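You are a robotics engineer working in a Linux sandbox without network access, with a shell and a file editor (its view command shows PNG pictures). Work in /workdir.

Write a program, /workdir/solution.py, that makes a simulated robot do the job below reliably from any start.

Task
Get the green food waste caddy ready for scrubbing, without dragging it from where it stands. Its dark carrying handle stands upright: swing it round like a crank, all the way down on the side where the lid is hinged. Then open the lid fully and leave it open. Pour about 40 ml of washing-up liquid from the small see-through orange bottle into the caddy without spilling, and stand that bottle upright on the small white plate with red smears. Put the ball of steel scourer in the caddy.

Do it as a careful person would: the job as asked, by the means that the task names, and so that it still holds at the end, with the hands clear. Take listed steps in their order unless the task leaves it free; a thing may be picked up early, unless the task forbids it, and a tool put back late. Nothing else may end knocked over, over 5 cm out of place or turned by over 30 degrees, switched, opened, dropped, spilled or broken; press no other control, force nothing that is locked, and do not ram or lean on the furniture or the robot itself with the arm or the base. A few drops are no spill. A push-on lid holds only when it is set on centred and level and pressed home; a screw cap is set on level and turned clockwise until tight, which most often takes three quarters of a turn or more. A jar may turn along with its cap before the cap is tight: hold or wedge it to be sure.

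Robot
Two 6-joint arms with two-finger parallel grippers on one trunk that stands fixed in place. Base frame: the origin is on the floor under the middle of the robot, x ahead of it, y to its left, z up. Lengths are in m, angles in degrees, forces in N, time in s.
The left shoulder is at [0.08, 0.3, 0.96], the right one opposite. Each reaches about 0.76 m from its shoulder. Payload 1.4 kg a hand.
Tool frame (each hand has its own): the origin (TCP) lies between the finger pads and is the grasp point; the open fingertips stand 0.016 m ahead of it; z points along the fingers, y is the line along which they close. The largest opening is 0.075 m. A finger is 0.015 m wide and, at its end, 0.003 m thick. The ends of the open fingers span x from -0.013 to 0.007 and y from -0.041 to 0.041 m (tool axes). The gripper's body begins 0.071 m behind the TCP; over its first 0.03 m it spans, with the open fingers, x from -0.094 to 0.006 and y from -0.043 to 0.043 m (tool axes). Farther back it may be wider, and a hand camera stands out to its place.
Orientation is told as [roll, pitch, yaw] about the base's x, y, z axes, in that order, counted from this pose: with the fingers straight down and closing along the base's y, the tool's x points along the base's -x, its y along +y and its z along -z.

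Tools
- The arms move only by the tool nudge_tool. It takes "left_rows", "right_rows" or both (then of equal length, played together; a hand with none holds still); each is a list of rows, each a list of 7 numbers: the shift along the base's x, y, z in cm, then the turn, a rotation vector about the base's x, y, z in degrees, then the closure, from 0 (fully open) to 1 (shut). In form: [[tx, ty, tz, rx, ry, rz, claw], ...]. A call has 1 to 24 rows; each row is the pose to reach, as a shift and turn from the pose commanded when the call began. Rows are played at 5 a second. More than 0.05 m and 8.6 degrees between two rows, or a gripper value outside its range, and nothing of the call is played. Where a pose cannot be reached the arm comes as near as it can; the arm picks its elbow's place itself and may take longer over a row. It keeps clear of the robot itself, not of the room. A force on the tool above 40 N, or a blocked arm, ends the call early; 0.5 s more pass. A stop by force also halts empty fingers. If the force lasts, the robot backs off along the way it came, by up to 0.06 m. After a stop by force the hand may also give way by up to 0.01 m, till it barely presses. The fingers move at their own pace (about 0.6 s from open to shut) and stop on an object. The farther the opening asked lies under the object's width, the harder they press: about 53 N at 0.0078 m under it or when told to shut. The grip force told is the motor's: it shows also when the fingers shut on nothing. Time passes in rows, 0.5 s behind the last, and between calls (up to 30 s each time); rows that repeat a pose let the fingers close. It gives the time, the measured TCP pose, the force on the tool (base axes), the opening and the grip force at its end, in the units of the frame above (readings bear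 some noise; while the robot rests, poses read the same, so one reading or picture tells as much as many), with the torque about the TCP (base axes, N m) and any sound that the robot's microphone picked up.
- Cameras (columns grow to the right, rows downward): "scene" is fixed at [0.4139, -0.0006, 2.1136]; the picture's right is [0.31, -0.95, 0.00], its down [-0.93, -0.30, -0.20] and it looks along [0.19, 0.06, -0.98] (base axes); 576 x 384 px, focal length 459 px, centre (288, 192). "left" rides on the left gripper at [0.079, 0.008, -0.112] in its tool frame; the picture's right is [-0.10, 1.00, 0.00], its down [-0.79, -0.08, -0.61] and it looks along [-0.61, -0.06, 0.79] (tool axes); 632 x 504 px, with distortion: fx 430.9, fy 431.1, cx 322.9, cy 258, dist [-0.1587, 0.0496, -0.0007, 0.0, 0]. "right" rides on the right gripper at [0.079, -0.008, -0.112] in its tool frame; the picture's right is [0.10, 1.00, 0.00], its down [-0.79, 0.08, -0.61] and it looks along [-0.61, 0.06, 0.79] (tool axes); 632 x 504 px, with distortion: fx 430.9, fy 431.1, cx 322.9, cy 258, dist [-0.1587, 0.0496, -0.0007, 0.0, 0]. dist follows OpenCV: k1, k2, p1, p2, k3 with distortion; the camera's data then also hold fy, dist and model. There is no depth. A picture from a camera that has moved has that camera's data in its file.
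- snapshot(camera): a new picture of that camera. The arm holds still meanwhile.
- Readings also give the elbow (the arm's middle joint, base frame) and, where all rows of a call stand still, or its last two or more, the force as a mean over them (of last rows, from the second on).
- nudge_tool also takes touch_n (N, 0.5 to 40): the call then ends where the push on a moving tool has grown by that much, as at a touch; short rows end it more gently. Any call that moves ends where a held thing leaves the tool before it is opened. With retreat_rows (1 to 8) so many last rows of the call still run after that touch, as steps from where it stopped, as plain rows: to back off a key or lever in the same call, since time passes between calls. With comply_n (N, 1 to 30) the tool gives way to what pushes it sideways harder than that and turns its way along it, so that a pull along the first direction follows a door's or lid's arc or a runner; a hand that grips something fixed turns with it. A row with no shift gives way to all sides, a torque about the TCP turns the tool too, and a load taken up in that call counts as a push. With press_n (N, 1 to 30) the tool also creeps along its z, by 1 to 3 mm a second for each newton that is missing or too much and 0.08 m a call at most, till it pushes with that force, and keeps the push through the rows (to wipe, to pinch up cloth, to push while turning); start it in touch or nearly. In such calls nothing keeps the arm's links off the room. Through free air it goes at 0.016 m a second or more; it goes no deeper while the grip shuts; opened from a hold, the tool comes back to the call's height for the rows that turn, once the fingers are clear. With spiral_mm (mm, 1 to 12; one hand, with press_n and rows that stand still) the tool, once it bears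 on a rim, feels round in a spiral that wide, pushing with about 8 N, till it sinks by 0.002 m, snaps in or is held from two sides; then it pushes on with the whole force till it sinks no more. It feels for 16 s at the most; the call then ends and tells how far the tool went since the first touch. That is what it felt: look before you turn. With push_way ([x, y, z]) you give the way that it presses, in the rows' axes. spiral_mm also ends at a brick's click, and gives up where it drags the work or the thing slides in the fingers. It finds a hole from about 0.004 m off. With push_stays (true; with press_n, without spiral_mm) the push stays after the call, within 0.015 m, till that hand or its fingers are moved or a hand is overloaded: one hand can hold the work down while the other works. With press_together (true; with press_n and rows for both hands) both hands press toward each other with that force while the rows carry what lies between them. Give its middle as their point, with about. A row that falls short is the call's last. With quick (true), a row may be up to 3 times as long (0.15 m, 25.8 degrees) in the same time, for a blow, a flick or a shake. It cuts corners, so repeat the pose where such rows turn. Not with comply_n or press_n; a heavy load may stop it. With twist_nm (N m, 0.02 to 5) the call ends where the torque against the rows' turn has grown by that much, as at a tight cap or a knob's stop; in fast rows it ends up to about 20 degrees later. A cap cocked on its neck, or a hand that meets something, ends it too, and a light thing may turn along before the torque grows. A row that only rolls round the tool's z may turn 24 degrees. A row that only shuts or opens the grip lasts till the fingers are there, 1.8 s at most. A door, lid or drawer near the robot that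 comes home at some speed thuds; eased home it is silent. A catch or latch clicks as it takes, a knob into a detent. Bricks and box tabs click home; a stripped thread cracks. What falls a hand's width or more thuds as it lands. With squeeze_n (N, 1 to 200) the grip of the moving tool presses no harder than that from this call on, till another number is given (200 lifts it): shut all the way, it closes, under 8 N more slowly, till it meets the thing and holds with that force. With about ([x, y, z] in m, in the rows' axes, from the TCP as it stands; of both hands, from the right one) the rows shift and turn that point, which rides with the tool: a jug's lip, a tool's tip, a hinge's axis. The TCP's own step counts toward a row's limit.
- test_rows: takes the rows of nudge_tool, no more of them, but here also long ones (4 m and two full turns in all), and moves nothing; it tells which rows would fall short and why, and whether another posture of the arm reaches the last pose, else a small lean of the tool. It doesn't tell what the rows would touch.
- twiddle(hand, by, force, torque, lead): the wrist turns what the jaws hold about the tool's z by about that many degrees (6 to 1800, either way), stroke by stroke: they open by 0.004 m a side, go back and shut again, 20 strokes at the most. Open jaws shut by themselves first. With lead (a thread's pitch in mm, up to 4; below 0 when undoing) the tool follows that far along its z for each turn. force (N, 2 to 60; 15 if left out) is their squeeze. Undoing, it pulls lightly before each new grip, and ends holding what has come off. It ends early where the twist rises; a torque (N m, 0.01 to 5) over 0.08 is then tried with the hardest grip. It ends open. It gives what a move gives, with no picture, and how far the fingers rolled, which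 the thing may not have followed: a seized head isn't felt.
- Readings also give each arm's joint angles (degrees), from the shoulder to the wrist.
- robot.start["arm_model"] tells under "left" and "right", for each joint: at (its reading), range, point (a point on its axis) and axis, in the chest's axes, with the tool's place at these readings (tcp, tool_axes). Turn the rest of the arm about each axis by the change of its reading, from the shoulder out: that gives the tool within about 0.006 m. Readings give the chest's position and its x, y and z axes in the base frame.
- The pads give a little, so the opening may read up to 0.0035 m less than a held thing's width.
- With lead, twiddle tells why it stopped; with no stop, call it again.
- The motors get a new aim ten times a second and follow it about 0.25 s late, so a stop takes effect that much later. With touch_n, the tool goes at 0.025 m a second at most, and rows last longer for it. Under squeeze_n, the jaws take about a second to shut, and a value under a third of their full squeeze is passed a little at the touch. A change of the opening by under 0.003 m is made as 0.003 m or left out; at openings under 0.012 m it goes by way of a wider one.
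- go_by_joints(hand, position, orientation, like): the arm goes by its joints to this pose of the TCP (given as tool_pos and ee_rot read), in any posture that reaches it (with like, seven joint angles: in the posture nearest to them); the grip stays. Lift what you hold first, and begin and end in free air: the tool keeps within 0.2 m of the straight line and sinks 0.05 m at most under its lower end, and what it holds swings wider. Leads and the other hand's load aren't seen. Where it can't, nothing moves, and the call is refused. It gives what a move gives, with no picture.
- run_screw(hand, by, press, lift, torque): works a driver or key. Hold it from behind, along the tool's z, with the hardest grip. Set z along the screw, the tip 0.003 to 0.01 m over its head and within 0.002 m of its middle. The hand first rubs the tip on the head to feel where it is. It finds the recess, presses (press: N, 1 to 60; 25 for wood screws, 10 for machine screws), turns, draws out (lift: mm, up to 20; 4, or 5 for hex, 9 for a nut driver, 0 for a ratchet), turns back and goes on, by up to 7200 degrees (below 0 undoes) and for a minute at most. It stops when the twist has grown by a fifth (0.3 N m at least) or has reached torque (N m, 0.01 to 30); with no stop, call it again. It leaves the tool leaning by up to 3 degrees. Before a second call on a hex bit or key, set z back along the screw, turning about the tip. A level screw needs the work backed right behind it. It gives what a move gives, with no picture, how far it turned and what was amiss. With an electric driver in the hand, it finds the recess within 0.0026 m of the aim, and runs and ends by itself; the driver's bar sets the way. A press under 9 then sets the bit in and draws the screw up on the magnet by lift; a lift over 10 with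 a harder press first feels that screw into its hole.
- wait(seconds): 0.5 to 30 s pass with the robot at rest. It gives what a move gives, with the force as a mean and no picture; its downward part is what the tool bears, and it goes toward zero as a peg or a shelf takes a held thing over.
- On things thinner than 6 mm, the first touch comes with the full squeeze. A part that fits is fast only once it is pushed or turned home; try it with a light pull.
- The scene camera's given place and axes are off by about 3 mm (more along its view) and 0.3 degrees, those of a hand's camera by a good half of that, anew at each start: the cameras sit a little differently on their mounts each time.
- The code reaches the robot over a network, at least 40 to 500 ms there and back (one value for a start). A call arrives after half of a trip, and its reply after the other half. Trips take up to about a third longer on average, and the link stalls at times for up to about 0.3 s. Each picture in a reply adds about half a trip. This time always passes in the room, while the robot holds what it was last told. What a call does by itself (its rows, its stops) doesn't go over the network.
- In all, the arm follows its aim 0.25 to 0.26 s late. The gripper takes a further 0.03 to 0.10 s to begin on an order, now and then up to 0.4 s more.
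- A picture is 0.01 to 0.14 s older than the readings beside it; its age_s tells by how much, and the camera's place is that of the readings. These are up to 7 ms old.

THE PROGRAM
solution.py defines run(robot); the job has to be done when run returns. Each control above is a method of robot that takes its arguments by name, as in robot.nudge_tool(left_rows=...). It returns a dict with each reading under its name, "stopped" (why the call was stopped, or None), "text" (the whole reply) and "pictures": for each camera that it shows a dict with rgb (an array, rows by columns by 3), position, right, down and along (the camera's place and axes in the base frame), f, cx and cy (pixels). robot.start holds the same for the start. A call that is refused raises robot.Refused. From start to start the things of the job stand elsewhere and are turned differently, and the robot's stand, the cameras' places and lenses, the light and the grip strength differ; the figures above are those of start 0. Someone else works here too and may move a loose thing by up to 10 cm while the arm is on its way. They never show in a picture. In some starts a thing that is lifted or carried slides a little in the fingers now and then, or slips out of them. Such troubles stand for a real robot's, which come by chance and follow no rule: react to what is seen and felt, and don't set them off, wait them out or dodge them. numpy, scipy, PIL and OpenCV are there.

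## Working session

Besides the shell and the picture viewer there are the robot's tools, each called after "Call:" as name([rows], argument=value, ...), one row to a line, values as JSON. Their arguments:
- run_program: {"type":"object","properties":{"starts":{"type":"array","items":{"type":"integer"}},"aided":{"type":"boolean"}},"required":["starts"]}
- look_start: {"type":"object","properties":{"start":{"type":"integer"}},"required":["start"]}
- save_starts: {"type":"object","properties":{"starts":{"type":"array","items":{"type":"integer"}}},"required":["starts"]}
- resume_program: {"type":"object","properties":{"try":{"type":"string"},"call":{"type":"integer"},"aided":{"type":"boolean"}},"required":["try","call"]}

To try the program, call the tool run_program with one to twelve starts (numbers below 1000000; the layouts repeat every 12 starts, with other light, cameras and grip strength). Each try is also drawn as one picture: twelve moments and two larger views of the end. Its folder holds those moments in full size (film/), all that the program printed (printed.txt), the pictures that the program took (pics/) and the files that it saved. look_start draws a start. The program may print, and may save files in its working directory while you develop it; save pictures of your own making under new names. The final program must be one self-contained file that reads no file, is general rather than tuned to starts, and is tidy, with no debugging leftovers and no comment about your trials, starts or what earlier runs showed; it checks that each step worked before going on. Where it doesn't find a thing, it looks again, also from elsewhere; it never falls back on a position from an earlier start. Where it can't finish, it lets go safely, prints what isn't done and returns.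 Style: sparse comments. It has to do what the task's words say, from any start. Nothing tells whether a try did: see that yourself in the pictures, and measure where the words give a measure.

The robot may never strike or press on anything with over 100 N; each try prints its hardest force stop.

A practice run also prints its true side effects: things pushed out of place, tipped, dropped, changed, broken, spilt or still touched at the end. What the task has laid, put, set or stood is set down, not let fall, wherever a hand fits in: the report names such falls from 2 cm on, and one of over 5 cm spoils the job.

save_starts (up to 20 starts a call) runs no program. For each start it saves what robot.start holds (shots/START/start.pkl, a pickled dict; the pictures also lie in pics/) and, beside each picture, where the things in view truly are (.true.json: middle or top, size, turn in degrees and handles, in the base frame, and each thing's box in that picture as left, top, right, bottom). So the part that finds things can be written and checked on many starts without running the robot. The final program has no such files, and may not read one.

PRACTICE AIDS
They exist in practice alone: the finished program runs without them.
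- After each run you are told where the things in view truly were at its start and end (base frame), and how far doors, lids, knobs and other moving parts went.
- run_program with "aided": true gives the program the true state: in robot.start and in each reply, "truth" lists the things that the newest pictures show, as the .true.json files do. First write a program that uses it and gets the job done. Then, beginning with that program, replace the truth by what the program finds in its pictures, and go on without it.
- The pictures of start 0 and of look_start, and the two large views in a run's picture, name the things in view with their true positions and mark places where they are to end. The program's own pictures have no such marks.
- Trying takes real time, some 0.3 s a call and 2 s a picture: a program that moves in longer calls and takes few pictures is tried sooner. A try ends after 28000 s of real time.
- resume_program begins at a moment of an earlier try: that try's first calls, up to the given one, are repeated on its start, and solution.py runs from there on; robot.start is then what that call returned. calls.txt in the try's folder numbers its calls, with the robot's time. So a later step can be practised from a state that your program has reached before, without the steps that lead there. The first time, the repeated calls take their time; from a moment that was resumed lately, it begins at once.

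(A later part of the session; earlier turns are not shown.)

```bash
cd /workdir && cat src/a_kin.py src/b_vis.py
```

```text
"""Handle down, lid open, 40 ml of washing-up liquid into the caddy, bottle on the plate, scourer in the caddy."""
import cv2
import numpy as np
from scipy.linalg import block_diag
from scipy.spatial import ConvexHull
from scipy.spatial.transform import Rotation as Rot

SIDE = {"left": 1.0, "right": -1.0}
OTHER = {"left": "right", "right": "left"}
UP = np.array([0.0, 0.0, 1.0])
TOP = 0.9
OPEN = 0.075


class Failed(Exception):
    pass


# ---------------------------------------------------------------- kinematics

Q_LO = np.array([-148.0, -88, 16, -88, 8, -118])
Q_HI = np.array([173.0, 118, 175, 88, 172, 118])
UPPER, FORE, FORE_BEND = 0.264, np.hypot(0.245, 0.06), np.arctan2(0.06, 0.245)
LEVEL = np.array([[0.0, 0, 1], [0, 1, 0], [-1, 0, 0]])


def unit(v):
    v = np.asarray(v, float)
    return v / (np.linalg.norm(v, axis=-1, keepdims=True) + 1e-12)


def vec(*parts):
    return np.stack(np.broadcast_arrays(*parts), -1).astype(float)


def apply(R, v):
    return (R @ np.asarray(v, float)[..., None])[..., 0]


def flip(R):
    return np.swapaxes(R, -1, -2)


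def spin(w):
    w = np.array(w, float)
    return Rot.from_rotvec(w.reshape(-1, 3), degrees=True).as_matrix().reshape(w.shape + (3,))


def rotvec(R):
    return Rot.from_matrix(R).as_rotvec(degrees=True)


def heading(yaw):
    return vec(np.cos(np.radians(yaw)), np.sin(np.radians(yaw)), 0)


def angle(a, b):
    return np.degrees(np.arccos(np.clip((unit(a) * unit(b)).sum(-1), -1, 1)))


def aim(angles):
    """Tool axes from (yaw, dip, roll) of the fingers; at roll 0 the camera hangs below them."""
    a = np.array(angles, float)
    return (Rot.from_euler("ZYX", a.reshape(-1, 3), degrees=True).as_matrix() @ LEVEL).reshape(a.shape + (3,))


def angles_of(R):
    return Rot.from_matrix(R @ LEVEL.T).as_euler("ZYX", degrees=True)


def reach(hand, p, R):
    """Degrees left to the nearest joint limit (below 0: out of reach), and the places of elbow, wrist, hand joint and its motor."""
    s, base, z = -SIDE[hand], np.array([0.06, 0.3 * SIDE[hand], 0.96]), R[..., 2]
    joint = p - 0.1663 * z - 0.044 * R[..., 0]
    w = joint - base
    a1 = np.arctan2(w[..., 1], w[..., 0])
    c, n = np.cos(a1), np.sin(a1)
    a5 = np.arcsin(np.clip(n * z[..., 0] - c * z[..., 1], -1, 1))
    phi = np.arctan2(-z[..., 2], c * z[..., 0] + n * z[..., 1])
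    u = np.hypot(w[..., 0], w[..., 1]) - 0.02 - 0.074 * np.cos(phi)
    v = w[..., 2] + 0.074 * np.sin(phi)
    bend = np.arccos(np.clip((u * u + v * v - UPPER ** 2 - FORE ** 2) / (2 * UPPER * FORE), -1, 1))
    a2 = np.arctan2(u, v) - np.arctan2(FORE * np.sin(bend), UPPER + FORE * np.cos(bend))
    a3 = bend + FORE_BEND
    a4 = (phi - a2 - a3 + 1.5 * np.pi) % (2 * np.pi) - np.pi
    k = vec(c * np.sin(phi), n * np.sin(phi), np.cos(phi))
    a6 = np.arctan2((k * R[..., 1]).sum(-1), -(k * R[..., 0]).sum(-1))
    q = np.degrees(vec(s * a1, a2, a3, a4, np.pi / 2 + s * a5, s * a6))
    room = np.minimum(np.minimum(q - Q_LO, Q_HI - q).min(-1), (UPPER + FORE - 0.001 - np.hypot(u, v)) / 0.0015)
    out = 0.02 + UPPER * np.sin(a2)
    elbow = base + vec(c * out, n * out, UPPER * np.cos(a2))
    return room, elbow, base + vec(c * (u + 0.02), n * (u + 0.02), v), joint, joint + 0.05 * k


def levers(hand, p, R):
    """The shift (m) and turn (degrees) of the tool for one degree at each joint, and for a shift of the whole arm."""
    _, elbow, wrist, joint, motor = reach(hand, p, R)
    base = np.array([0.06, 0.3 * SIDE[hand], 0.96])
    out = unit((joint - base) * [1, 1, 0])
    across = np.cross(UP, out)
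    axes = np.array([UP, across, across, across, unit(motor - joint), R[:, 2]])
    points = np.array([base, base + 0.02 * out, elbow, wrist, joint, joint])
    return np.c_[np.c_[np.radians(np.cross(axes, p - points)), axes].T, np.eye(6)[:, :3]]


# ---------------------------------------------------------------- pictures and edges

GREEN, DARK, LIQUID, NECK = range(4)
COARSE, FINE, DISTANT = (24, 24, 16, 16, 10, 6, 6, 4, 3, 2, 1.5), (10, 6, 4, 3, 2, 1.5), (4, 3, 2, 1.5, 1, 1)


class View:
    """A white-balanced picture with its camera; `covers` are convex things that hide part of it."""

    def __init__(self, pic):
        img = cv2.GaussianBlur(np.asarray(pic["rgb"], np.float32), (0, 0), 0.8)
        px = img[::4, ::4].reshape(-1, 3)
        grey = px[(np.ptp(px, axis=1) < 0.25 * px.max(1)) & (px.max(1) > 40) & (px.max(1) < 245)]
        self.img = img / np.median(grey / grey.mean(1, keepdims=True), axis=0) if len(grey) > 200 else img
        u, _, v = np.linalg.svd(np.array([pic["right"], pic["down"], pic["along"]], float).T)
        self.at, self.R, self.f = np.array(pic["position"], float), u @ v, float(pic["f"])
        self.K = np.array([[self.f, 0, pic["cx"] - 0.5], [0, pic.get("fy", self.f), pic["cy"] - 0.5], [0, 0, 1.0]])
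        self.dist = np.array(pic.get("dist", np.zeros(5)), float)
        self.size = np.array(img.shape[1::-1])
        self.covers, self.step = [], 2.0

    def flat(self, P):
        c = (P - self.at) @ self.R
        return self.f * c[..., :2] / np.maximum(c[..., 2:], 0.01)

    def pixels(self, P):
        n = self.flat(P) / self.f
        r2 = np.minimum((n * n).sum(-1, keepdims=True), 1.5)
        k1, k2, p1, p2, k3 = self.dist
        m = n * (1 + r2 * (k1 + r2 * (k2 + r2 * k3))) + 2 * n * (n @ [p2, p1])[..., None] + r2 * [p2, p1]
        return m * self.K[[0, 1], [0, 1]] + self.K[:2, 2]

    def shows(self, P):
        px, flat = self.pixels(P), self.flat(P)
        free = (px > 3).all(-1) & (px < self.size - 4).all(-1) & ((P - self.at) @ self.R[:, 2] > 0.03)
        for cover in self.covers:
            free &= outside(flat, self.flat(cover)) > 4
        return free

    def sample(self, px, img):
        flat = np.resize(np.asarray(px, np.float32), (px.size // 2048 + 1, 1024, 2))
        values = cv2.remap(img, flat, None, cv2.INTER_LINEAR, borderMode=cv2.BORDER_REPLICATE)
        return values.reshape((-1,) + img.shape[2:])[:px.size // 2].reshape(px.shape[:-1] + img.shape[2:])


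def greenness(col):
    return (col[..., 1] - 0.5 * (col[..., 0] + col[..., 2])) / (col[..., 1] + 15)


def tint(col):
    return np.log((col[..., 0] + 8) / (col[..., 2] + 8))


def hull(points):
    return cv2.convexHull(points.astype(np.float32), returnPoints=False)[:, 0]


def outside(points, shape):
    """How far 2D points lie outside the convex hull of `shape`."""
    h = shape[hull(shape)]
    n = unit((np.roll(h, -1, 0) - h)[:, ::-1] * [1, -1])
    return (points @ n.T - (h * n).sum(1)).max(-1)


def in_front(P, eye, solid):
    """Whether the lines of sight to points miss a convex solid."""
    faces = ConvexHull(solid).equations
    a, b = faces[:, :3] @ eye + faces[:, 3], P @ faces[:, :3].T + faces[:, 3]
    t = a / np.where(np.abs(a - b) > 1e-9, a - b, 1e-9)
    return np.where(a > b, t, 0).max(1) > np.minimum(np.where(a < b, t, 1).min(1), 1)


def outline(view, parts):
    """Points on the visible outlines of convex parts, each as two corners, a fraction between them and a kind of edge."""
    flats = [view.flat(corners) for _, corners in parts]
    found, first = [], 0
    for (kind, corners), flat in zip(parts, flats):
        h = hull(flat)
        h = np.r_[h, h[0]]
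        s = np.r_[0, np.cumsum(np.linalg.norm(np.diff(flat[h], axis=0), axis=1) + 1e-9)]
        at = np.arange(view.step / 2, min(s[-1], 4000), view.step)
        k = np.searchsorted(s, at) - 1
        rows = np.c_[h[k] + first, h[k + 1] + first, (at - s[k]) / np.diff(s)[k], np.full(len(k), kind)]
        P = corners[h[k]] + rows[:, 2:3] * (corners[h[k + 1]] - corners[h[k]])
        keep = view.shows(P)
        for (other, solid), shadow in zip(parts, flats):
            over = keep & (solid is not corners) & (outside(view.flat(P), shadow) < 0.3)
            if over.any() and (kind, other) == (DARK, GREEN):
                over[over] = ~in_front(P[over], view.at, solid)
            keep &= ~over
        found.append(rows[keep])
        first += len(corners)
    i, j, t, kind = np.vstack(found).T
    return i.astype(int), j.astype(int), t[:, None], kind.astype(int)


def find_edges(view, px, n, kind, sigma):
    """Along each outward normal, the offset of the likeliest edge of its kind, and a weight."""
    ds = max(0.5, sigma / 6)
    s = np.arange(-24, 25) * ds
    line = px[:, None] + s[:, None] * n[:, None]
    col = np.mean([view.sample(line + k * n[:, None, ::-1] * [1, -1], view.img) for k in (-1.2, 0, 1.2)], 0)
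    a, b, s = col[:, 3:-7], col[:, 7:-3], s[5:-5]
    inner, outer = (col[:, :-10] + col[:, 1:-9]) / 2, (col[:, 10:] + col[:, 9:-1]) / 2
    gi, go = greenness(inner), greenness(outer)
    if sigma > 4:
        rise = np.clip((np.clip(greenness(b), 0, 0.16) - np.clip(greenness(a), 0, 0.16)) / 0.1, -1, 1)
        green = np.maximum(-rise, 0) * (go < 0.1)
        dark = np.maximum(np.clip((b - a).sum(-1) / (b.sum(-1) + 30) / 0.3, 0, 1) ** 2, rise)
        fall = np.clip(tint(a), 0, 1) - np.clip(tint(b), 0, 1)
    else:
        step = np.linalg.norm(col[:, 6:-4] - col[:, 4:-6], axis=-1) / (col[:, 5:-5].sum(-1) / 3 + 40)
        green = step * np.clip((gi - go) / 0.03, 0, 1) * np.clip(gi / 0.04, 0, 1) * np.clip((0.16 - go) / 0.06, 0, 1) / 0.12
        dark = step * np.where(go - gi > 0.06, 1 / 0.12, (outer.sum(-1) > inner.sum(-1)) / 0.2)
        fall = 2.5 * (np.exp(-tint(b)) - np.exp(-tint(a)))
    dark *= (np.abs(gi) < 0.12) * (inner.mean(-1) < 130)
    liquid, neck = fall / 0.5 * (tint(inner) > 0.3), fall / 0.25 * (tint(inner) - tint(outer) < 0.8)
    strength = np.maximum(np.choose(kind[:, None], [green, dark, liquid, neck]), 0)
    k = (strength * np.exp(-0.5 * (s / (1.5 * sigma)) ** 2))[:, 1:-1].argmax(1) + 1
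    peak = strength * (np.abs(s - s[k][:, None]) <= 2.1 * ds)
    peak = np.maximum(peak - 0.5 * peak.max(1, keepdims=True), 0)
    return (peak * s).sum(1) / (peak.sum(1) + 1e-9), np.minimum(strength[np.arange(len(k)), k], 1) ** 2


class Fit:
    """A shape laid onto the edges in a picture.

    The unknowns are its shift, its turn (degrees) about `pivot` and the shape's `own` numbers; `spread` is how well
    they were known, as deviations or as a covariance.
    """

    def __init__(self, view, shape, pose, spread, sigmas, own=(), pivot=0.0, points=outline):
        self.start, self.pivot, self.shape = pose, pivot, shape
        x = x0 = np.r_[np.zeros(6), own]
        self.doubt = np.diag(np.square(spread) + 1e-14) if np.ndim(spread) == 1 else spread
        prior, free = np.linalg.inv(self.doubt), np.diag(self.doubt) > 1e-12
        self.support, self.evidence, self.hits, self.kind = 0.0, 0.0, np.zeros(0), np.zeros(0)
        for sigma in sigmas:
            i, j, t, kind = points(view, self.parts(x))
            if len(i) < 12:
                break

            def seen(x, ahead=0.0):
                corners = np.vstack([c for _, c in self.parts(x)])
                return view.pixels(corners[i] + (t + ahead) * (corners[j] - corners[i]))

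            px = seen(x)
            n = unit((seen(x, 0.01) - px)[:, ::-1] * [1, -1])
            off, weight = find_edges(view, px, n, kind, sigma)
            J = np.stack([((seen(x + 1e-4 * d) - px) * n).sum(1) / 1e-4 if f else 0 * off for d, f in zip(np.eye(len(x)), free)], 1)
            d = 0 * x
            for width in (1.5, 1.5, 0.5, 0.5, 0.5, 0.5):
                w = weight / (1 + ((off - J @ d) / (sigma * width)) ** 2) ** 2 / (1.5 * sigma) ** 2
                self.doubt = np.linalg.inv(J.T @ (J * w[:, None]) + prior)
                d = self.doubt @ (J.T @ (w * off) - prior @ (x - x0))
            x = x + d
            self.hits, self.kind, self.px = weight * np.exp(-0.5 * ((off - J @ d) / sigma) ** 2), kind, px + n * (J @ d)[:, None]
            self.support, self.evidence = self.hits.mean(), (self.hits - 0.35).sum()
        self.x, self.own, self.surprise = x, x[6:], np.sqrt((x - x0) @ prior @ (x - x0))
        self.p, self.R = self.pose(x)

    def pose(self, x):
        turn = spin(x[3:6])
        return self.pivot + x[:3] + turn @ (self.start[0] - self.pivot), turn @ self.start[1]

    def parts(self, x):
        p, R = self.pose(x)
        return [(kind, p + corners @ R.T) for kind, corners in self.shape(*x[6:])]


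def best(fits):
    return max(fits, key=lambda fit: fit.evidence)


# ---------------------------------------------------------------- shapes

HINGE = np.array([0.0, 0.071, 0.159])
PIVOT = np.array([0.0, 0.0, 0.13])
HANDLE_DOWN, LID_OPEN = 94.0, 108.0
LENS = np.array([0.079, 0.008, -0.112])
BORE, SHOULDER, THROAT, LIP = 0.0323, 0.088, 0.119, 0.139
ROUND = heading(np.arange(0, 360, 9.0))
HEIGHTS = np.arange(0.0015, LIP, 0.00025)
RADII = BORE - (BORE - 0.01) * np.clip((HEIGHTS - SHOULDER) / (THROAT - SHOULDER), 0, 1) ** 1.84


def swing(deg):
    """The turn of the handle or the lid toward the hinge side, in the caddy's axes."""
    return spin(vec(-np.asarray(deg, float), 0, 0))


def ring(a, b, r, z):
    q = [a - r, b - r, z] + r * heading(np.linspace(0, 90, 9))
    return np.vstack([q, q * [-1, 1, 1], q * [-1, -1, 1], q * [1, -1, 1]])


def box(lo, hi):
    return np.stack(np.meshgrid(*zip(lo, hi)), -1).reshape(-1, 3)


BODY = [np.vstack([ring(0.0632, 0.0503, 0.0343, 0), ring(0.0652, 0.0523, 0.0363, 0.003), ring(0.0762, 0.0635, 0.0368, 0.148)]),
        np.vstack([ring(0.0819, 0.0695, 0.0402, z) for z in (0.148, 0.158)])]
LID = [np.vstack([ring(0.0833 - e, 0.0704 - e, 0.0401 - e, z) for e, z in ((0.0017, 0.1595), (0, 0.162), (0, 0.1648), (0.001, 0.1688), (0.0034, 0.1708))]),
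       np.vstack([box([-0.0341, -0.077, 0.162], [0.0341, -0.06, 0.165]), box([-0.0321, -0.075, 0.16], [0.0321, -0.06, 0.167])])]
BENDS = [(0.0939, -0.004, 0), (0.0939, 0.0881, 0), (0.0894, 0.0991, 45), (0.0784, 0.1036, 90)]
SECTIONS = [[[x - 0.0046 * k * np.cos(np.radians(a)), 0.0068 * y, z - 0.0046 * k * np.sin(np.radians(a))]
             for k, y in ((0, 0.5), (0, -0.5), (1, 0.5), (1, -0.5), (0.5, 1), (0.5, -1))]
            for x, z, a in BENDS + [(-x, z, 180 - a) for x, z, a in BENDS[::-1]]]
FINGER_EDGE = np.array([(-43.8, 1.33, -30), (-14.6, -0.13, 5), (-5.15, 0.08, 15.9), (6.5, 0.08, 15.9), (6.5, 1.8, 15.9),
                        (6.5, 7.05, -12.65), (6.5, 15.1, -32)]) / 1000
FINGER = np.array([[7, 0, 16], [-5, 0, 16], [7, 3, 16], [-5, 3, 16], [7, 0, -60], [7, 30, -55], [7, 30, -70], [-70, 0, -55], [-70, 30, -60]]) / 1000


def caddy_shape(handle, lid):
    to_handle, to_lid = swing(handle), swing(lid)
    return ([(GREEN, part) for part in BODY + [HINGE + (part - HINGE) @ to_lid.T for part in LID]]
            + [(DARK, PIVOT + np.vstack(pair) @ to_handle.T) for pair in zip(SECTIONS, SECTIONS[1:])])


def upward(a, b):
    """The true vertical in the bottle's axes, from its slopes (degrees) along their x and y."""
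    return unit([np.tan(np.radians(a)), np.tan(np.radians(b)), 1])


def bottle_shape(level, a=0.0, b=0.0):
    """The neck, and the liquid under a surface that cuts the axis at `level`."""
    up = upward(a, b)
    z = np.array([np.interp(level, np.maximum.accumulate(HEIGHTS + RADII * slope), HEIGHTS) for slope in ROUND @ up / up[2]])
    walls = [ROUND * np.interp(h, HEIGHTS, RADII)[:, None] + vec(0, 0, h) for h in (z, np.minimum(z, 0.102), np.minimum(z, SHOULDER), np.minimum(z, 0.004))]
    return [(LIQUID, np.vstack(walls + [ROUND * (BORE - 0.0015) + 0.0015 * UP])), (NECK, np.vstack([ROUND * 0.0114 + h * UP for h in (0.121, LIP)]))]


def volume(level, up):
    """Millilitres under that surface."""
    c = np.clip((level - HEIGHTS) * up[2] / (np.hypot(up[0], up[1]) + 1e-6) / RADII, -1, 1)
    return float((RADII ** 2 * (np.pi - np.arccos(c) + c * np.sqrt(1 - c * c))).sum() * 250)


def brim_tilt(ml):
    """The tilt at which so much liquid stands at the lip."""
    tilts = np.arange(89.5, 30, -0.5)
    return float(np.interp(ml, [volume(LIP - 0.01 * np.tan(np.radians(t)), upward(t, 0)) for t in tilts], tilts))


def hand_view(pic, hand, gap, mount, true_pose):
    """The picture of a hand's camera, with the pose that the tool read when it was taken and the one it is thought to have had."""
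    view, s = View(pic), SIDE[hand]
    u, _, v = np.linalg.svd(np.array([[-0.0995 * s, 0.995, 0.0], [-0.7866, -0.0787 * s, -0.6125], [-0.6094, -0.0609 * s, 0.7905]]).T)
    R = view.R @ (u @ v).T
    view.read = view.at - R @ (LENS * [1, s, 1]), R
    p, R = view.tool = true_pose(*view.read)
    view.at, view.R, view.step = p + R @ (LENS * [1, s, 1] + mount), R @ u @ v, 5.0
    finger = FINGER + [0, gap / 2, 0]
    view.covers = [p + part @ R.T for part in (finger, finger * [1, -1, 1], box([-0.094, -0.07, -0.09], [0.007, 0.07, -0.058]))]
    return view


def mount_of(view, gap):
    """How far a hand's camera sits off its place, from where it shows the fingers."""
    edge = FINGER_EDGE + [0, gap / 2, 0]
    i, t = np.array([(k, (m + 0.7) / (n + 0.4)) for k, n in enumerate((24, 8, 8, 0, 24, 12)) for m in range(n)]).T
    i = i.astype(int)
    points = np.r_[i, i + 8], np.r_[i + 1, i + 7], np.r_[t, 1 - t][:, None], np.full(2 * len(i), DARK)
    fit = Fit(view, lambda: [(DARK, edge), (DARK, edge * [1, -1, 1])], view.tool, [0.002] * 3 + [0.17] * 3, (16,) + FINE,
              pivot=view.at, points=lambda *_: points)
    return -fit.x[:3] @ view.tool[1] * (fit.support > 0.3)


# ---------------------------------------------------------------- finding things

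def spot(view, z, score, near=None, within=0.12):
    """The place on a level of the work area that scores best, and its score."""
    lo, hi = ([0.3, -0.55], [0.95, 0.55]) if near is None else (near[:2] - within, near[:2] + within)
    for step in (0.006, 0.002):
        P = vec(*np.meshgrid(np.arange(lo[0], hi[0], step), np.arange(lo[1], hi[1], step)), z).reshape(-1, 3)
        P = P[view.shows(P)]
        if not len(P):
            return None, 0.0
        scores = score(P[:, None])
        at = P[np.argmax(scores)]
        lo, hi = at[:2] - 0.024, at[:2] + 0.025
    return np.average(P, 0, np.maximum(scores - scores.max() + 0.12, 0)), scores.max()


def blob(view, feature, z, inner, outer, *where):
    """The best place for a round patch that is all `feature`, with little of it round about."""
    def score(P):
        ahead = unit(P - view.at)
        side = unit(np.cross(view.R[:, 1], ahead))
        circle = ROUND[::2, :1] * side + ROUND[::2, 1:2] * np.cross(ahead, side)
        middle, edge, around = (view.sample(view.pixels(P + r * circle), feature.astype(np.float32)) for r in (inner / 2, inner, outer))
        return (middle.mean(1) + edge.mean(1)) / 2 - 0.5 * edge.std(1) - around.mean(1)

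    return spot(view, z, score, *where)


def find_bottle(view, *where):
    r, g, b = np.moveaxis(view.img, 2, 0)
    at, score = blob(view, np.clip(np.log((np.minimum(r, g) + 8) / (b + 8)), 0, 0.9), TOP + 0.04, 0.026, 0.06, *where)
    if score > 0.28:
        fit = Fit(view, bottle_shape, (at - 0.04 * UP, np.eye(3)), [0.01, 0.01, 0, 0, 0, 0, 0.015], DISTANT, own=[0.075])
        return fit.p


def find_scourer(view, *where):
    grey = np.log(view.img.mean(2) + 20).astype(np.float32)
    speckle = np.sqrt(np.maximum(cv2.cornerMinEigenVal(grey, 5), 0))
    speckle = cv2.GaussianBlur(np.clip(speckle / 0.13, 0, 1), (0, 0), 0.002 * view.f / (view.at[2] - TOP))
    at, score = blob(view, speckle, TOP + 0.012, 0.017, 0.046, *where)
    if score > (0.42 if view.covers else 0.56):
        return at - 0.012 * UP


def find_plate(view, *where):
    r, g, b = np.moveaxis(view.img, 2, 0)
    light, smear = np.log(b + 20).astype(np.float32), np.clip((r - np.maximum(g, b)) / (r + 20) / 0.1, 0, 1).astype(np.float32)

    def score(P):
        rim, beyond = (view.sample(view.pixels(P + radius * ROUND), light) for radius in (0.093, 0.106))
        inside = view.sample(view.pixels(P + np.linspace(0.015, 0.07, len(ROUND))[::-1, None] * ROUND[np.arange(len(ROUND)) * 11 % len(ROUND)]), smear)
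        return (np.clip((rim - beyond) / 0.2, -0.3, 1) * (rim > np.median(light))).mean(1) * np.minimum(0.3 + 7 * inside.mean(1), 1)

    at, score = spot(view, TOP + 0.02, score, *where)
    if score > 0.35:
        return at - 0.02 * UP


def find_canister(view, *where):
    r, g, b = np.moveaxis(view.img, 2, 0)
    brown = np.clip(np.log((r + 8) / (g + 8)) / 0.4, 0, 1) * (g < 1.55 * b + 4)
    at, score = blob(view, brown, TOP + 0.224, 0.022, 0.045, *where)
    if score > 0.5:
        return at - 0.224 * UP


def find_caddy(view, handle, lid):
    """The best fits of the caddy, one for each way that its hinge may face."""
    r, g, b = np.moveaxis(view.img, 2, 0)
    green = ((g - np.maximum(r, b) > 0.1 * g + 2) & (b - r < 0.3 * g)).astype(np.uint8)
    at, score = blob(view, green, TOP + 0.14, 0.05, 0.13)
    if score < 0.3:
        return None
    parts = caddy_shape(handle, lid)
    near = np.linalg.norm(np.argwhere(green)[:, ::-1] - view.pixels(at), axis=1) < 0.2 * view.f / np.linalg.norm(at - view.at)
    middle = np.argwhere(green)[near].mean(0)[::-1]

    def laid(yaw):
        p, R = at - 0.14 * UP, spin(yaw * UP)
        for _ in range(2):
            mask = np.zeros_like(green)
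            for kind, corners in parts:
                px = view.pixels(p + corners @ R.T)
                cv2.fillConvexPoly(mask, np.round(8 * px[hull(px)]).astype(np.int32), int(kind == GREEN), shift=3)
            gain = 2 * int(green[mask > 0].sum()) - int(mask.sum())
            J = (view.pixels(p + 0.1 * UP + 0.01 * np.eye(3)[:2]) - view.pixels(p + 0.1 * UP)).T / 0.01
            p = p + np.r_[np.linalg.solve(J, middle - np.argwhere(mask).mean(0)[::-1]), 0]
        return gain, p, R

    def fit(p, R):
        return Fit(view, lambda: parts, (p, R), [0.01, 0.01, 0, 0, 0, 10], (4,) + DISTANT, pivot=p)

    first = best(fit(p, R) for _, p, R in sorted(map(laid, range(0, 360, 10)), key=lambda guess: -guess[0])[:4])
    return sorted((fit(first.p, first.R @ spin(turn * UP)) for turn in (0, 180)), key=lambda f: -f.evidence)
```

```bash
cd /workdir && cat src/c_world.py src/d_ways.py
```

```text
# ---------------------------------------------------------------- clearance and search

TIERS = {"bottle": [(0.034, 0.103), (0.026, 0.114), (0.013, 0.139)], "plate": [(0.1, 0.02)],
         "scourer": [(0.03, 0.025)], "canister": [(0.04, 0.23)]}
FIN = np.array([[x, t, z] for z, back, thick in ((0.016, -0.005, 0.002), (0.006, -0.014, 0.004), (-0.005, -0.023, 0.006),
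                                                 (-0.017, -0.033, 0.009), (-0.031, -0.045, 0.015), (-0.044, -0.068, 0.022),
                                                 (-0.057, -0.092, 0.029))
                for x, t in ((0.0065, 0.0), (0.0065, thick), (back, 0.0), (back / 2, thick))]
               + [[x, 0.031, -0.07] for x in (0.0065, -0.027, -0.06, -0.094)])
PALM = np.array([[x, y, -0.079, 0.021] for x in (-0.074, -0.044, -0.014) for y in (-0.036, 0, 0.036)]
                + [[-0.044, 0, -0.12, 0.036], [0.012, 0, -0.125, 0.012], [0.048, 0, -0.123, 0.012]])
BOTTLE_BALLS = np.array([[0, 0, z, 0.034] for z in (0.034, 0.062, 0.09)] + [[0, 0, 0.128, 0.015]]
                        + [[*(0.03 * heading(a)[:2]), 0.004, 0.004] for a in range(0, 360, 45)])


def hand_balls(hand, gap):
    """Balls (x, y, z, radius) in the tool frame that stand for the hand."""
    fin = np.c_[FIN + [0, gap / 2, 0], np.zeros(len(FIN))]
    return np.vstack([fin, fin * [1, -1, 1, 1], PALM, [0.083, 0.008 * SIDE[hand], -0.117, 0.017]])


def arm_balls(hand, p, R, balls):
    room, elbow, wrist, joint, motor = reach(hand, p, R)
    links = [motor, joint, (joint + wrist) / 2] + [wrist + t * (elbow - wrist) for t in (0, 0.2, 0.4, 0.6, 0.8, 1)]
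    points = np.concatenate([p[..., None, :] + balls[:, :3] @ flip(R), np.stack(links, -2)], -2)
    return room, points.astype(np.float32), np.r_[balls[:, 3], np.full(len(links), 0.042)].astype(np.float32)


def slab(a, b):
    return np.minimum(np.maximum(a, b), 0) + np.sqrt(np.maximum(a, 0) ** 2 + np.maximum(b, 0) ** 2)


def rounded(x, y, a, b, r):
    return slab(np.abs(x) - (a - r), np.abs(y) - (b - r)) - r


class World:
    """What stands on the counter. The caddy's y axis points to its hinge."""

    def __init__(self):
        self.origin, self.axes = None, None
        self.handle, self.lid = 0.0, 0.0
        self.things = {}
        self.back, self.clutter = 1.0, None
        self.arms = {hand: np.zeros((0, 4)) for hand in SIDE}

    def place(self, local):
        return self.origin + np.asarray(local, float) @ self.axes.T

    def distances(self, P, handle=None, lid=None):
        """Signed distances of points from each thing; handle and lid may give an angle for each step of a path."""
        x, y, z = np.moveaxis(P, -1, 0)
        d = {"counter": z - TOP, "room": np.minimum(0.7 - np.abs(y), slab(np.float32(self.back) - x, z - 1.15))}
        for name, at in self.things.items():
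            r = np.sqrt((x - float(at[0])) ** 2 + (y - float(at[1])) ** 2)
            d[name] = np.min([slab(r - radius, z - float(at[2] + height)) for radius, height in TIERS[name]], 0)
        if self.origin is None:
            return d
        x, y, z = np.moveaxis((P - self.origin.astype(np.float32)) @ self.axes.astype(np.float32), -1, 0)

        def turned(about, deg):
            a = np.radians(deg, dtype=np.float32)[..., None]
            v, w = y - float(about[1]), z - float(about[2])
            return v * np.cos(a) - w * np.sin(a), v * np.sin(a) + w * np.cos(a)

        side = rounded(x, y, 0.0762, 0.0635, 0.037)
        wall = side + 0.075 * np.maximum(0.148 - z, 0)
        d["body"] = np.minimum(slab(np.abs(wall + 0.0015) - 0.0015, z - 0.158), slab(np.abs(side - 0.0015) - 0.0045, np.abs(z - 0.153) - 0.005))
        v, w = turned(HINGE, self.lid if lid is None else lid)
        d["lid"] = np.minimum(slab(rounded(x, v + 0.07, 0.0833, 0.0704, 0.04), np.abs(w - 0.006) - 0.006),
                              slab(rounded(x, v + 0.14, 0.034, 0.008, 0.002), np.abs(w - 0.004) - 0.004))
        v, w = turned(PIVOT, self.handle if handle is None else handle)
        d["handle"] = slab(np.maximum(np.abs(rounded(x, w, 0.0916, 0.1013, 0.013)) - 0.0023, -w - 0.008), np.abs(v) - 0.0068)
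        return d

    def lack(self, hand, p, R, balls, near=(), want=0.028, **angles):
        """How far each pose falls short of the room it should have: 0 is ample, 1 the least that will do.

        `near` gives, for the things that are worked on, the room that the fingertips need from them.
        """
        room, P, radius = arm_balls(hand, p, R, balls)
        lack = (10 - room) / 8
        lack = np.where(lack > 1, 1 + np.log(np.maximum(lack, 1)), lack)
        rows = room.min(-1) > min(0, np.quantile(room.min(-1), 0.8)) - 1e-6
        P, behind = P[rows], np.r_[np.maximum(-0.004 - balls[:, 2], 0), np.ones(len(radius) - len(balls))]
        d = self.distances(P, **angles)
        for i, ball in enumerate(self.arms[OTHER[hand]].astype(np.float32)):
            d[i] = np.sqrt(((P - ball[:3]) ** 2).sum(-1)) - ball[3]
        worst = lack[rows]
        for name in d:
            need = np.minimum(near[name] + 0.2 * behind, 0.02) if name in near else np.full(len(radius), want)
            scale = (1 / (0.6 * np.maximum(need, 0) + 0.003)).astype(np.float32)
            worst = np.maximum(worst, (((need + radius).astype(np.float32) - d[name]) * scale).max(-1))
        lack[~rows] += 3
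        lack[rows] = worst
        return np.maximum(lack, 0)


def search(cost, lo, hi, start=None, size=300, rounds=8):
    """Random search that narrows in on the least cost within the bounds."""
    rng = np.random.default_rng(search.calls)
    search.calls += 1
    lo, hi = np.array(lo, float), np.array(hi, float)
    x = rng.uniform(lo, hi, (4 * size, len(lo)))
    if start is not None:
        x[0] = start
    best, scores = x[:0], np.zeros(0)
    for k in range(rounds + 1):
        best, scores = np.vstack([best, x]), np.r_[scores, cost(x)]
        keep = np.argsort(scores)[:max(4, 24 - 3 * k)]
        best, scores = best[keep], scores[keep]
        step = rng.normal(size=(size, len(lo))) * (hi - lo) * 0.12 * 0.75 ** k * (rng.random((size, len(lo))) < 0.6)
        x = np.clip(best[rng.integers(len(best), size=size)] + step, lo, hi)
    return best[0], scores[0]


search.calls = 0


class Plan:
    """The best of a family of paths; `way` maps parameters to poses, a further lack and a dislike."""

    def __init__(self, world, hand, way, lo, hi, balls, start=None, **room):
        def judge(x):
            p, R, more, dislike = way(x)
            lack = np.maximum(world.lack(hand, p, R, balls, **room), more)
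            return lack.max(1), 0.3 * lack.mean(1) + dislike

        def cost(x):
            lack, dislike = judge(x)
            return lack + 2 * np.maximum(lack - 0.7, 0) + dislike

        self.hand = hand
        self.x, self.cost = search(cost, lo, hi, start)
        self.lack = judge(self.x[None])[0][0]
        self.p, self.R = (a[0] for a in way(self.x[None])[:2])

    def poses(self, first=0, stop=None):
        return list(zip(self.p, self.R))[first:stop]


def cheapest(plans):
    return min(plans, key=lambda plan: plan.cost)


# ---------------------------------------------------------------- families of paths

AIM_LO, AIM_HI = [-85, -10, -115], [85, 80, 115]
FORK = 0.046
HOOK_STEPS = [(0.2, -4), (0.17, -3), (0.143, -2.8), (0.1428, 7), (0.134, 8), (0.134, 20), (0.134, 32), (0.122, 37),
              (0.122, 52), (0.122, 67), (0.122, 82), (0.122, 99), (0.135, 85), (0.17, 72)]
PINCH_STEPS = [(0.05, 0), (0.015, 0), (0, 0), (0, 12), (0, 25), (0, 40), (0, 55), (0, 70), (0, 85), (0, 101), (0.02, 101), (0.05, 101)]


def blend(x, t):
    """Tool axes along a path, from two or more sets of angles that lie evenly over t = 0 to 1."""
    keys = x.reshape(len(x), -1, 3)
    n = keys.shape[1]
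    weights = np.maximum(0, 1 - np.abs(np.clip(t, 0, 1)[:, None] * (n - 1) - np.arange(n)))
    return aim(weights @ keys), np.abs(np.diff(keys, axis=1)).sum((1, 2)) / 1000


def fork_plan(world, hand, end):
    """Half-open fingers go astride the handle and take it round."""
    turns = np.r_[0, 0, np.linspace(0, end, 7), end, end]
    back = np.r_[0.075, 0.04, np.zeros(7), 0.03, 0.065]
    T = world.axes @ swing(turns)
    stations = [-1, -0.75, -0.62, 0.62, 0.75, 1]

    def way(x):
        def spot(s):
            return vec(np.interp(s, stations, [-0.0916, -0.0916, -0.08, 0.08, 0.0916, 0.0916]), 0,
                       np.interp(s, stations, [0.06, 0.09, 0.1013, 0.1013, 0.09, 0.06]))[:, None]

        R, wander = blend(x[:, 1:], turns / end)
        along = apply(T, spot(x[:, 0] + 0.05) - spot(x[:, 0] - 0.05))
        p = world.place(PIVOT) + apply(T, spot(x[:, 0])) - R[..., 2] * (back - 0.005)[:, None]
        skew = 90 - np.abs(90 - angle(R[..., 1], T[..., 1]))
        slant = np.abs(90 - angle(R[..., 2], along))
        return p, R, np.maximum((skew - 15) / 22, (slant - 30) / 22), wander

    plan = Plan(world, hand, way, [-1] + 2 * AIM_LO, [1] + 2 * AIM_HI, hand_balls(hand, FORK),
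                near={"handle": 0.006, "body": 0.01, "lid": 0.01}, handle=turns)
    plan.turns = turns
    return plan


def hook_plan(world, hand):
    """The lower fingertip of the open hand goes under the lid's tab, lifts, slips farther in and swings the lid over."""
    radius, lift = np.array(HOOK_STEPS).T
    lid = np.maximum.accumulate(np.maximum(lift, 0))
    spots = HINGE + apply(swing(lift), vec(0, -radius, 0))
    inward = world.axes[:, 1]

    def way(x):
        R, wander = blend(x[:, 1:], (lid - 8) / 91)
        lower = -np.sign(R[:, 0, 2, 1])
        tip = vec(np.where(R[:, 0, :, 0] @ inward > 0, 0.0065, -0.005), lower * OPEN / 2, 0.016)
        p = world.place(spots + vec(x[:, :1], 0, 0)) - apply(R, tip[:, None])
        p[:, [0, -1]] -= 0.02 * R[..., 2][:, [0, -1]]
        face = (-lower[:, None] * R[:, 0, :, 1]) @ world.axes
        slope, cant = np.degrees(np.arctan2(face[:, 1], face[:, 2])), np.degrees(np.arcsin(np.abs(face[:, 0])))
        return p, R, np.maximum((np.abs(slope - 20) - 2) / 7, (cant - 6) / 14)[:, None], wander + 3 * np.abs(x[:, 0])

    plan = cheapest(Plan(world, hand, way, [-0.024, -85, -10, lo] + 2 * [-85, -10, min(lo, -30)], [0.024, 85, 40, hi] + 2 * [85, 80, max(hi, 30)],
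                         hand_balls(hand, OPEN), near={"lid": -0.003, "body": 0.0, "handle": 0.012}, lid=lid)
                    for lo, hi in ((-115, -55), (55, 115)))
    plan.tip = (world.place(spots[2] + [plan.x[0], 0, 0]) - plan.p[2]) @ plan.R[2]
    plan.lid = lid
    return plan


def pinch_plan(world, hand, side):
    """Shut fingers bear on one short side of the lid and go round with it; the other hand does so on the other side."""
    away, lid = np.array(PINCH_STEPS).T
    inward = -side * world.axes[:, 0]

    def way(x):
        R, wander = blend(x[:, 1:], lid / lid[-1])
        toward = inward @ R
        spots = world.place(HINGE + apply(swing(lid), vec(side * (0.0833 + away), -x[:, :1], 0.005)))
        p = spots - apply(R, [0.0007, 0, 0.016]) - np.multiply.outer(np.abs(toward) @ [0.0057, 0.002, 0], inward)
        p[:, [0, -1]] -= 0.015 * R[..., 2][:, [0, -1]]
        lean = -np.degrees(np.arcsin(toward[:, 0, 0]))
        upright = np.maximum((np.abs(lean - 8) - 4) / 10, (angle(R[:, 0, :, 0], -UP) - 20) / 20)
        return p, R, np.maximum((angle(R[..., 2], inward) - 45) / 30, upright[:, None]), 3 * wander + 10 * np.abs(x[:, 0] - 0.085)

    plan = Plan(world, hand, way, [0.04] + 2 * [-85, -10, -40], [0.095] + 2 * [85, 60, 40], hand_balls(hand, 0),
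                near={"lid": -0.002, "body": -0.001, "handle": 0.008}, lid=lid)
    plan.inward, plan.lid = inward, lid
    return plan


class Hold:
    """Where the bottle's foot and axes are in the tool frame."""

    def __init__(self, foot, axes):
        self.foot, self.axes = foot, axes

    def tool(self, foot, axes):
        R = axes @ flip(self.axes)
        return foot - apply(R, self.foot), R

    def balls(self, hand):
        return np.vstack([hand_balls(hand, 0.067), np.c_[self.foot + BOTTLE_BALLS[:, :3] @ self.axes.T, BOTTLE_BALLS[:, 3]]])


def grip_plan(world, hand, by_neck=False):
    """The open hand comes at the bottle from the side, takes it by its body or its neck and lifts it."""
    at = world.things["bottle"]

    def way(x):
        yaw, dip, height, depth, rise = x.T[..., None]
        back, up = np.array([0.1, 0.06, 0.025, 0, 0]), np.array([1, 0.3, 0.05, 0, 0]) * rise + [0, 0, 0, 0, 0.035]
        p = at + vec(0, 0, height + up) - heading(yaw) * (back + depth)[..., None]
        R = aim(vec(yaw + 0 * back, dip, 0))
        return p, R, 0, (np.abs(dip - 20) / 100 + np.abs(height - 0.066) * 10 + np.abs(depth) * 20 + np.abs(yaw) / 400 + rise)[:, 0]

    lo, hi = ([-85, -10, 0.126, -0.004, 0], [85, 25, 0.13, 0.006, 0.06]) if by_neck else ([-85, 10, 0.056, -0.004, 0], [85, 24, 0.084, 0.006, 0.06])
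    plan = Plan(world, hand, way, lo, hi, hand_balls(hand, OPEN), near={"bottle": -0.002, "plate": -0.012, "counter": -0.012}, want=0.024)
    R = plan.R[3]
    plan.hold, plan.by_neck = Hold((at - plan.p[3]) @ R, R.T @ spin(plan.x[0] * UP)), by_neck
    return plan


def pour_poses(world, hold, x, tilts, last):
    """The bottle tilts with its lip over the opening; the lip comes lower as the tilt nears `last`."""
    yaw, twist, dx, dy, height, slope = x.T[..., None]
    axes = spin(vec(0, 0, yaw - twist)) @ spin(vec(0, tilts, 0)) @ spin(vec(0, 0, twist))
    lip = world.place(vec(dx, dy, 0.158 + height + slope * np.maximum(last - tilts, 0))) - 0.008 * heading(yaw - twist)
    return hold.tool(lip - 0.139 * axes[..., 2], axes)


def pour_plan(world, hand, hold, first, last):
    def way(x):
        p, R = pour_poses(world, hold, x, np.linspace(first, last + 5, 6), last)
        stream = hold.foot + 0.149 * hold.axes[:, 2] - np.multiply.outer([0, 0.03, 0.065], R[:, -1, 2])
        wets = (0.0175 - (stream @ [-0.477, 0, 0.879] + 0.0054).min(0)) / 0.011
        misses = (rounded(x[:, 2], x[:, 3], 0.073, 0.06, 0.034) + 0.048 + 0.1 * (x[:, 4] - 0.09)) / 0.024
        return p, R, np.maximum(wets, misses)[:, None], 4 * x[:, 4] + 8 * np.hypot(x[:, 2], x[:, 3]) + np.abs(np.abs(x[:, 1]) - 90) / 200

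    return cheapest(Plan(world, hand, way, [-110, lo, -0.045, -0.035, 0.03, 0], [110, hi, 0.045, 0.035, 0.16, 0.003], hold.balls(hand), want=0.024)
                    for lo, hi in ((-160, -20), (20, 160)))


def stand_plan(world, hand, hold, at):
    """The upright bottle comes down on a spot, and the open hand backs off it."""
    def way(x):
        yaw, rise = x.T[..., None]
        back, up = np.array([0, 0, 0.025, 0.055, 0.1]), np.array([0, 0, 0.05, 0.3, 1]) * rise + [0.05, 0, 0, 0, 0]
        p, R = hold.tool(at + vec(0, 0, up) - heading(yaw) * back[:, None], spin(vec(0, 0, yaw + 0 * back)))
        return p, R, 0, np.abs(x[:, 0]) / 400 + x[:, 1]

    return Plan(world, hand, way, [-85, 0], [85, 0.08], hand_balls(hand, OPEN), near={"plate": -0.012, "counter": -0.012}, want=0.024)


def pick_plan(world, hand, at):
    """The open hand comes down on the scourer along its fingers."""
    def way(x):
        R = aim(vec(x[:, :1] + np.zeros(4), x[:, 1:2], 0))
        p = at + 0.008 * UP - (R[..., 2] + x[:, 2, None, None] * -UP) * np.array([0.075, 0.035, 0, 0])[:, None] + vec(0, 0, [0, 0, 0, 0.03])
        return p, R, 0, np.abs(x[:, 1] - 60) / 100 + np.abs(x[:, 2]) / 5

    return Plan(world, hand, way, [-85, 35, -0.5], [85, 80, 0.5], hand_balls(hand, OPEN), near={"counter": -0.004, "scourer": -0.004}, want=0.024)


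def scourer_balls(hand, gap):
    return np.vstack([hand_balls(hand, gap), [0.002, 0, 0.008, 0.031]])


def drop_plan(world, hand):
    """The scourer is taken as deep into the caddy as the hand can go."""
    def way(x):
        R = aim(x[:, None, :3] + np.zeros((3, 1)))
        p = world.place(x[:, None, 3:6]) + np.array([1, 0.5, 0])[:, None] * (0.045 * UP - x[:, 6, None, None] * R[..., 2])
        return p - 0.008 * R[..., 2], R, 0, 10 * (x[:, 5] - 0.12) + 10 * np.hypot(x[:, 3], x[:, 4]) + np.abs(x[:, 2]) / 300

    return Plan(world, hand, way, [-85, 0, -100, -0.025, -0.015, 0.12, 0], [85, 80, 100, 0.025, 0.015, 0.23, 0.06],
                scourer_balls(hand, OPEN), near={"body": 0.016}, want=0.024)


def view_plan(world, hand, target, distance):
    """A pose whose camera has the target in free sight, under the fingertips."""
    def way(x):
        R = aim(vec(x[:, :1], x[:, 1:2], 0))
        ray = aim(vec(x[:, :1], x[:, 1:2] - 37.7 + 16, 0))[..., 2]
        return target - x[:, 2, None, None] * ray - apply(R, LENS), R, 0, (np.abs(x[:, 0] + 40 * SIDE[hand]) + np.abs(x[:, 1] - 58)) / 100 + 3 * x[:, 2]

    return Plan(world, hand, way, [-85, 30, distance], [85, 75, distance + 0.15], hand_balls(hand, OPEN), want=0.05)


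def escape_plan(world, hand, p, R, balls):
    """A short straight move out of a tight place."""
    def way(x):
        return p + x[:, None] * np.linspace(0.25, 1, 4)[:, None], np.broadcast_to(R, (len(x), 4, 3, 3)), 0, 3 * np.linalg.norm(x, axis=1)

    return Plan(world, hand, way, [-0.07, -0.07, -0.02], [0.07, 0.07, 0.07], balls)


def route(world, hand, start, goal, balls, hold=None):
    """Poses from start to goal, round whatever is in the way; a held bottle tilts no more than at either end."""
    ends = np.array([np.r_[p, angles_of(R)] for p, R in (start, goal)])
    t = np.linspace(0, 1, 25)
    bumps = np.maximum(0, 1 - np.abs(3 * t[:, None] - [1, 2]))

    def poses(x):
        s = ends[0] + t[:, None] * (ends[1] - ends[0]) + bumps @ x.reshape(-1, 2, 6)
        return s[..., :3], aim(s[..., 3:])

    def judge(x):
        p, R = poses(x)
        lack = world.lack(hand, p, R, balls, want=0.036)
        for k, at_end in zip((0, -1), tight):
            lack = lack - at_end * np.maximum(0, 1 - np.linalg.norm(p - p[:, k, None], axis=-1) / 0.08) / 2
        if hold:
            tilt = angle(R @ hold.axes[:, 2], UP)
            lack = np.maximum(lack, (tilt - max(25, tilt[0, 0], tilt[0, -1])) / 6)
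        steps = np.linalg.norm(np.diff(p, axis=1), axis=-1)
        detour = np.abs(x.reshape(-1, 2, 6)[..., 3:]).sum((1, 2))
        lack = np.maximum(lack, 0)
        return lack[:, 1:-1].max(1), 0.3 * lack.mean(1) + steps.sum(1) + detour / 1000

    def cost(x):
        lack, length = judge(x)
        return lack + 2 * np.maximum(lack - 0.7, 0) + length

    x = np.zeros(12)
    tight = world.lack(hand, *poses(x[None]), balls, want=0.036)[0, [0, -1]]
    for scale in (0.4, 1, 1):
        if judge(x[None])[0][0] < (0.3 if scale < 1 else 0.7):
            break
        span = scale * np.array(2 * [0.2, 0.2, 0.2, 50, 35, 50])
        x = search(cost, -span, span, x, size=120)[0]
    if judge(x[None])[0][0] > 1:
        raise Failed("no free way for the %s hand" % hand)
    return list(zip(*(a[0, 1:] for a in poses(x[None]))))
```

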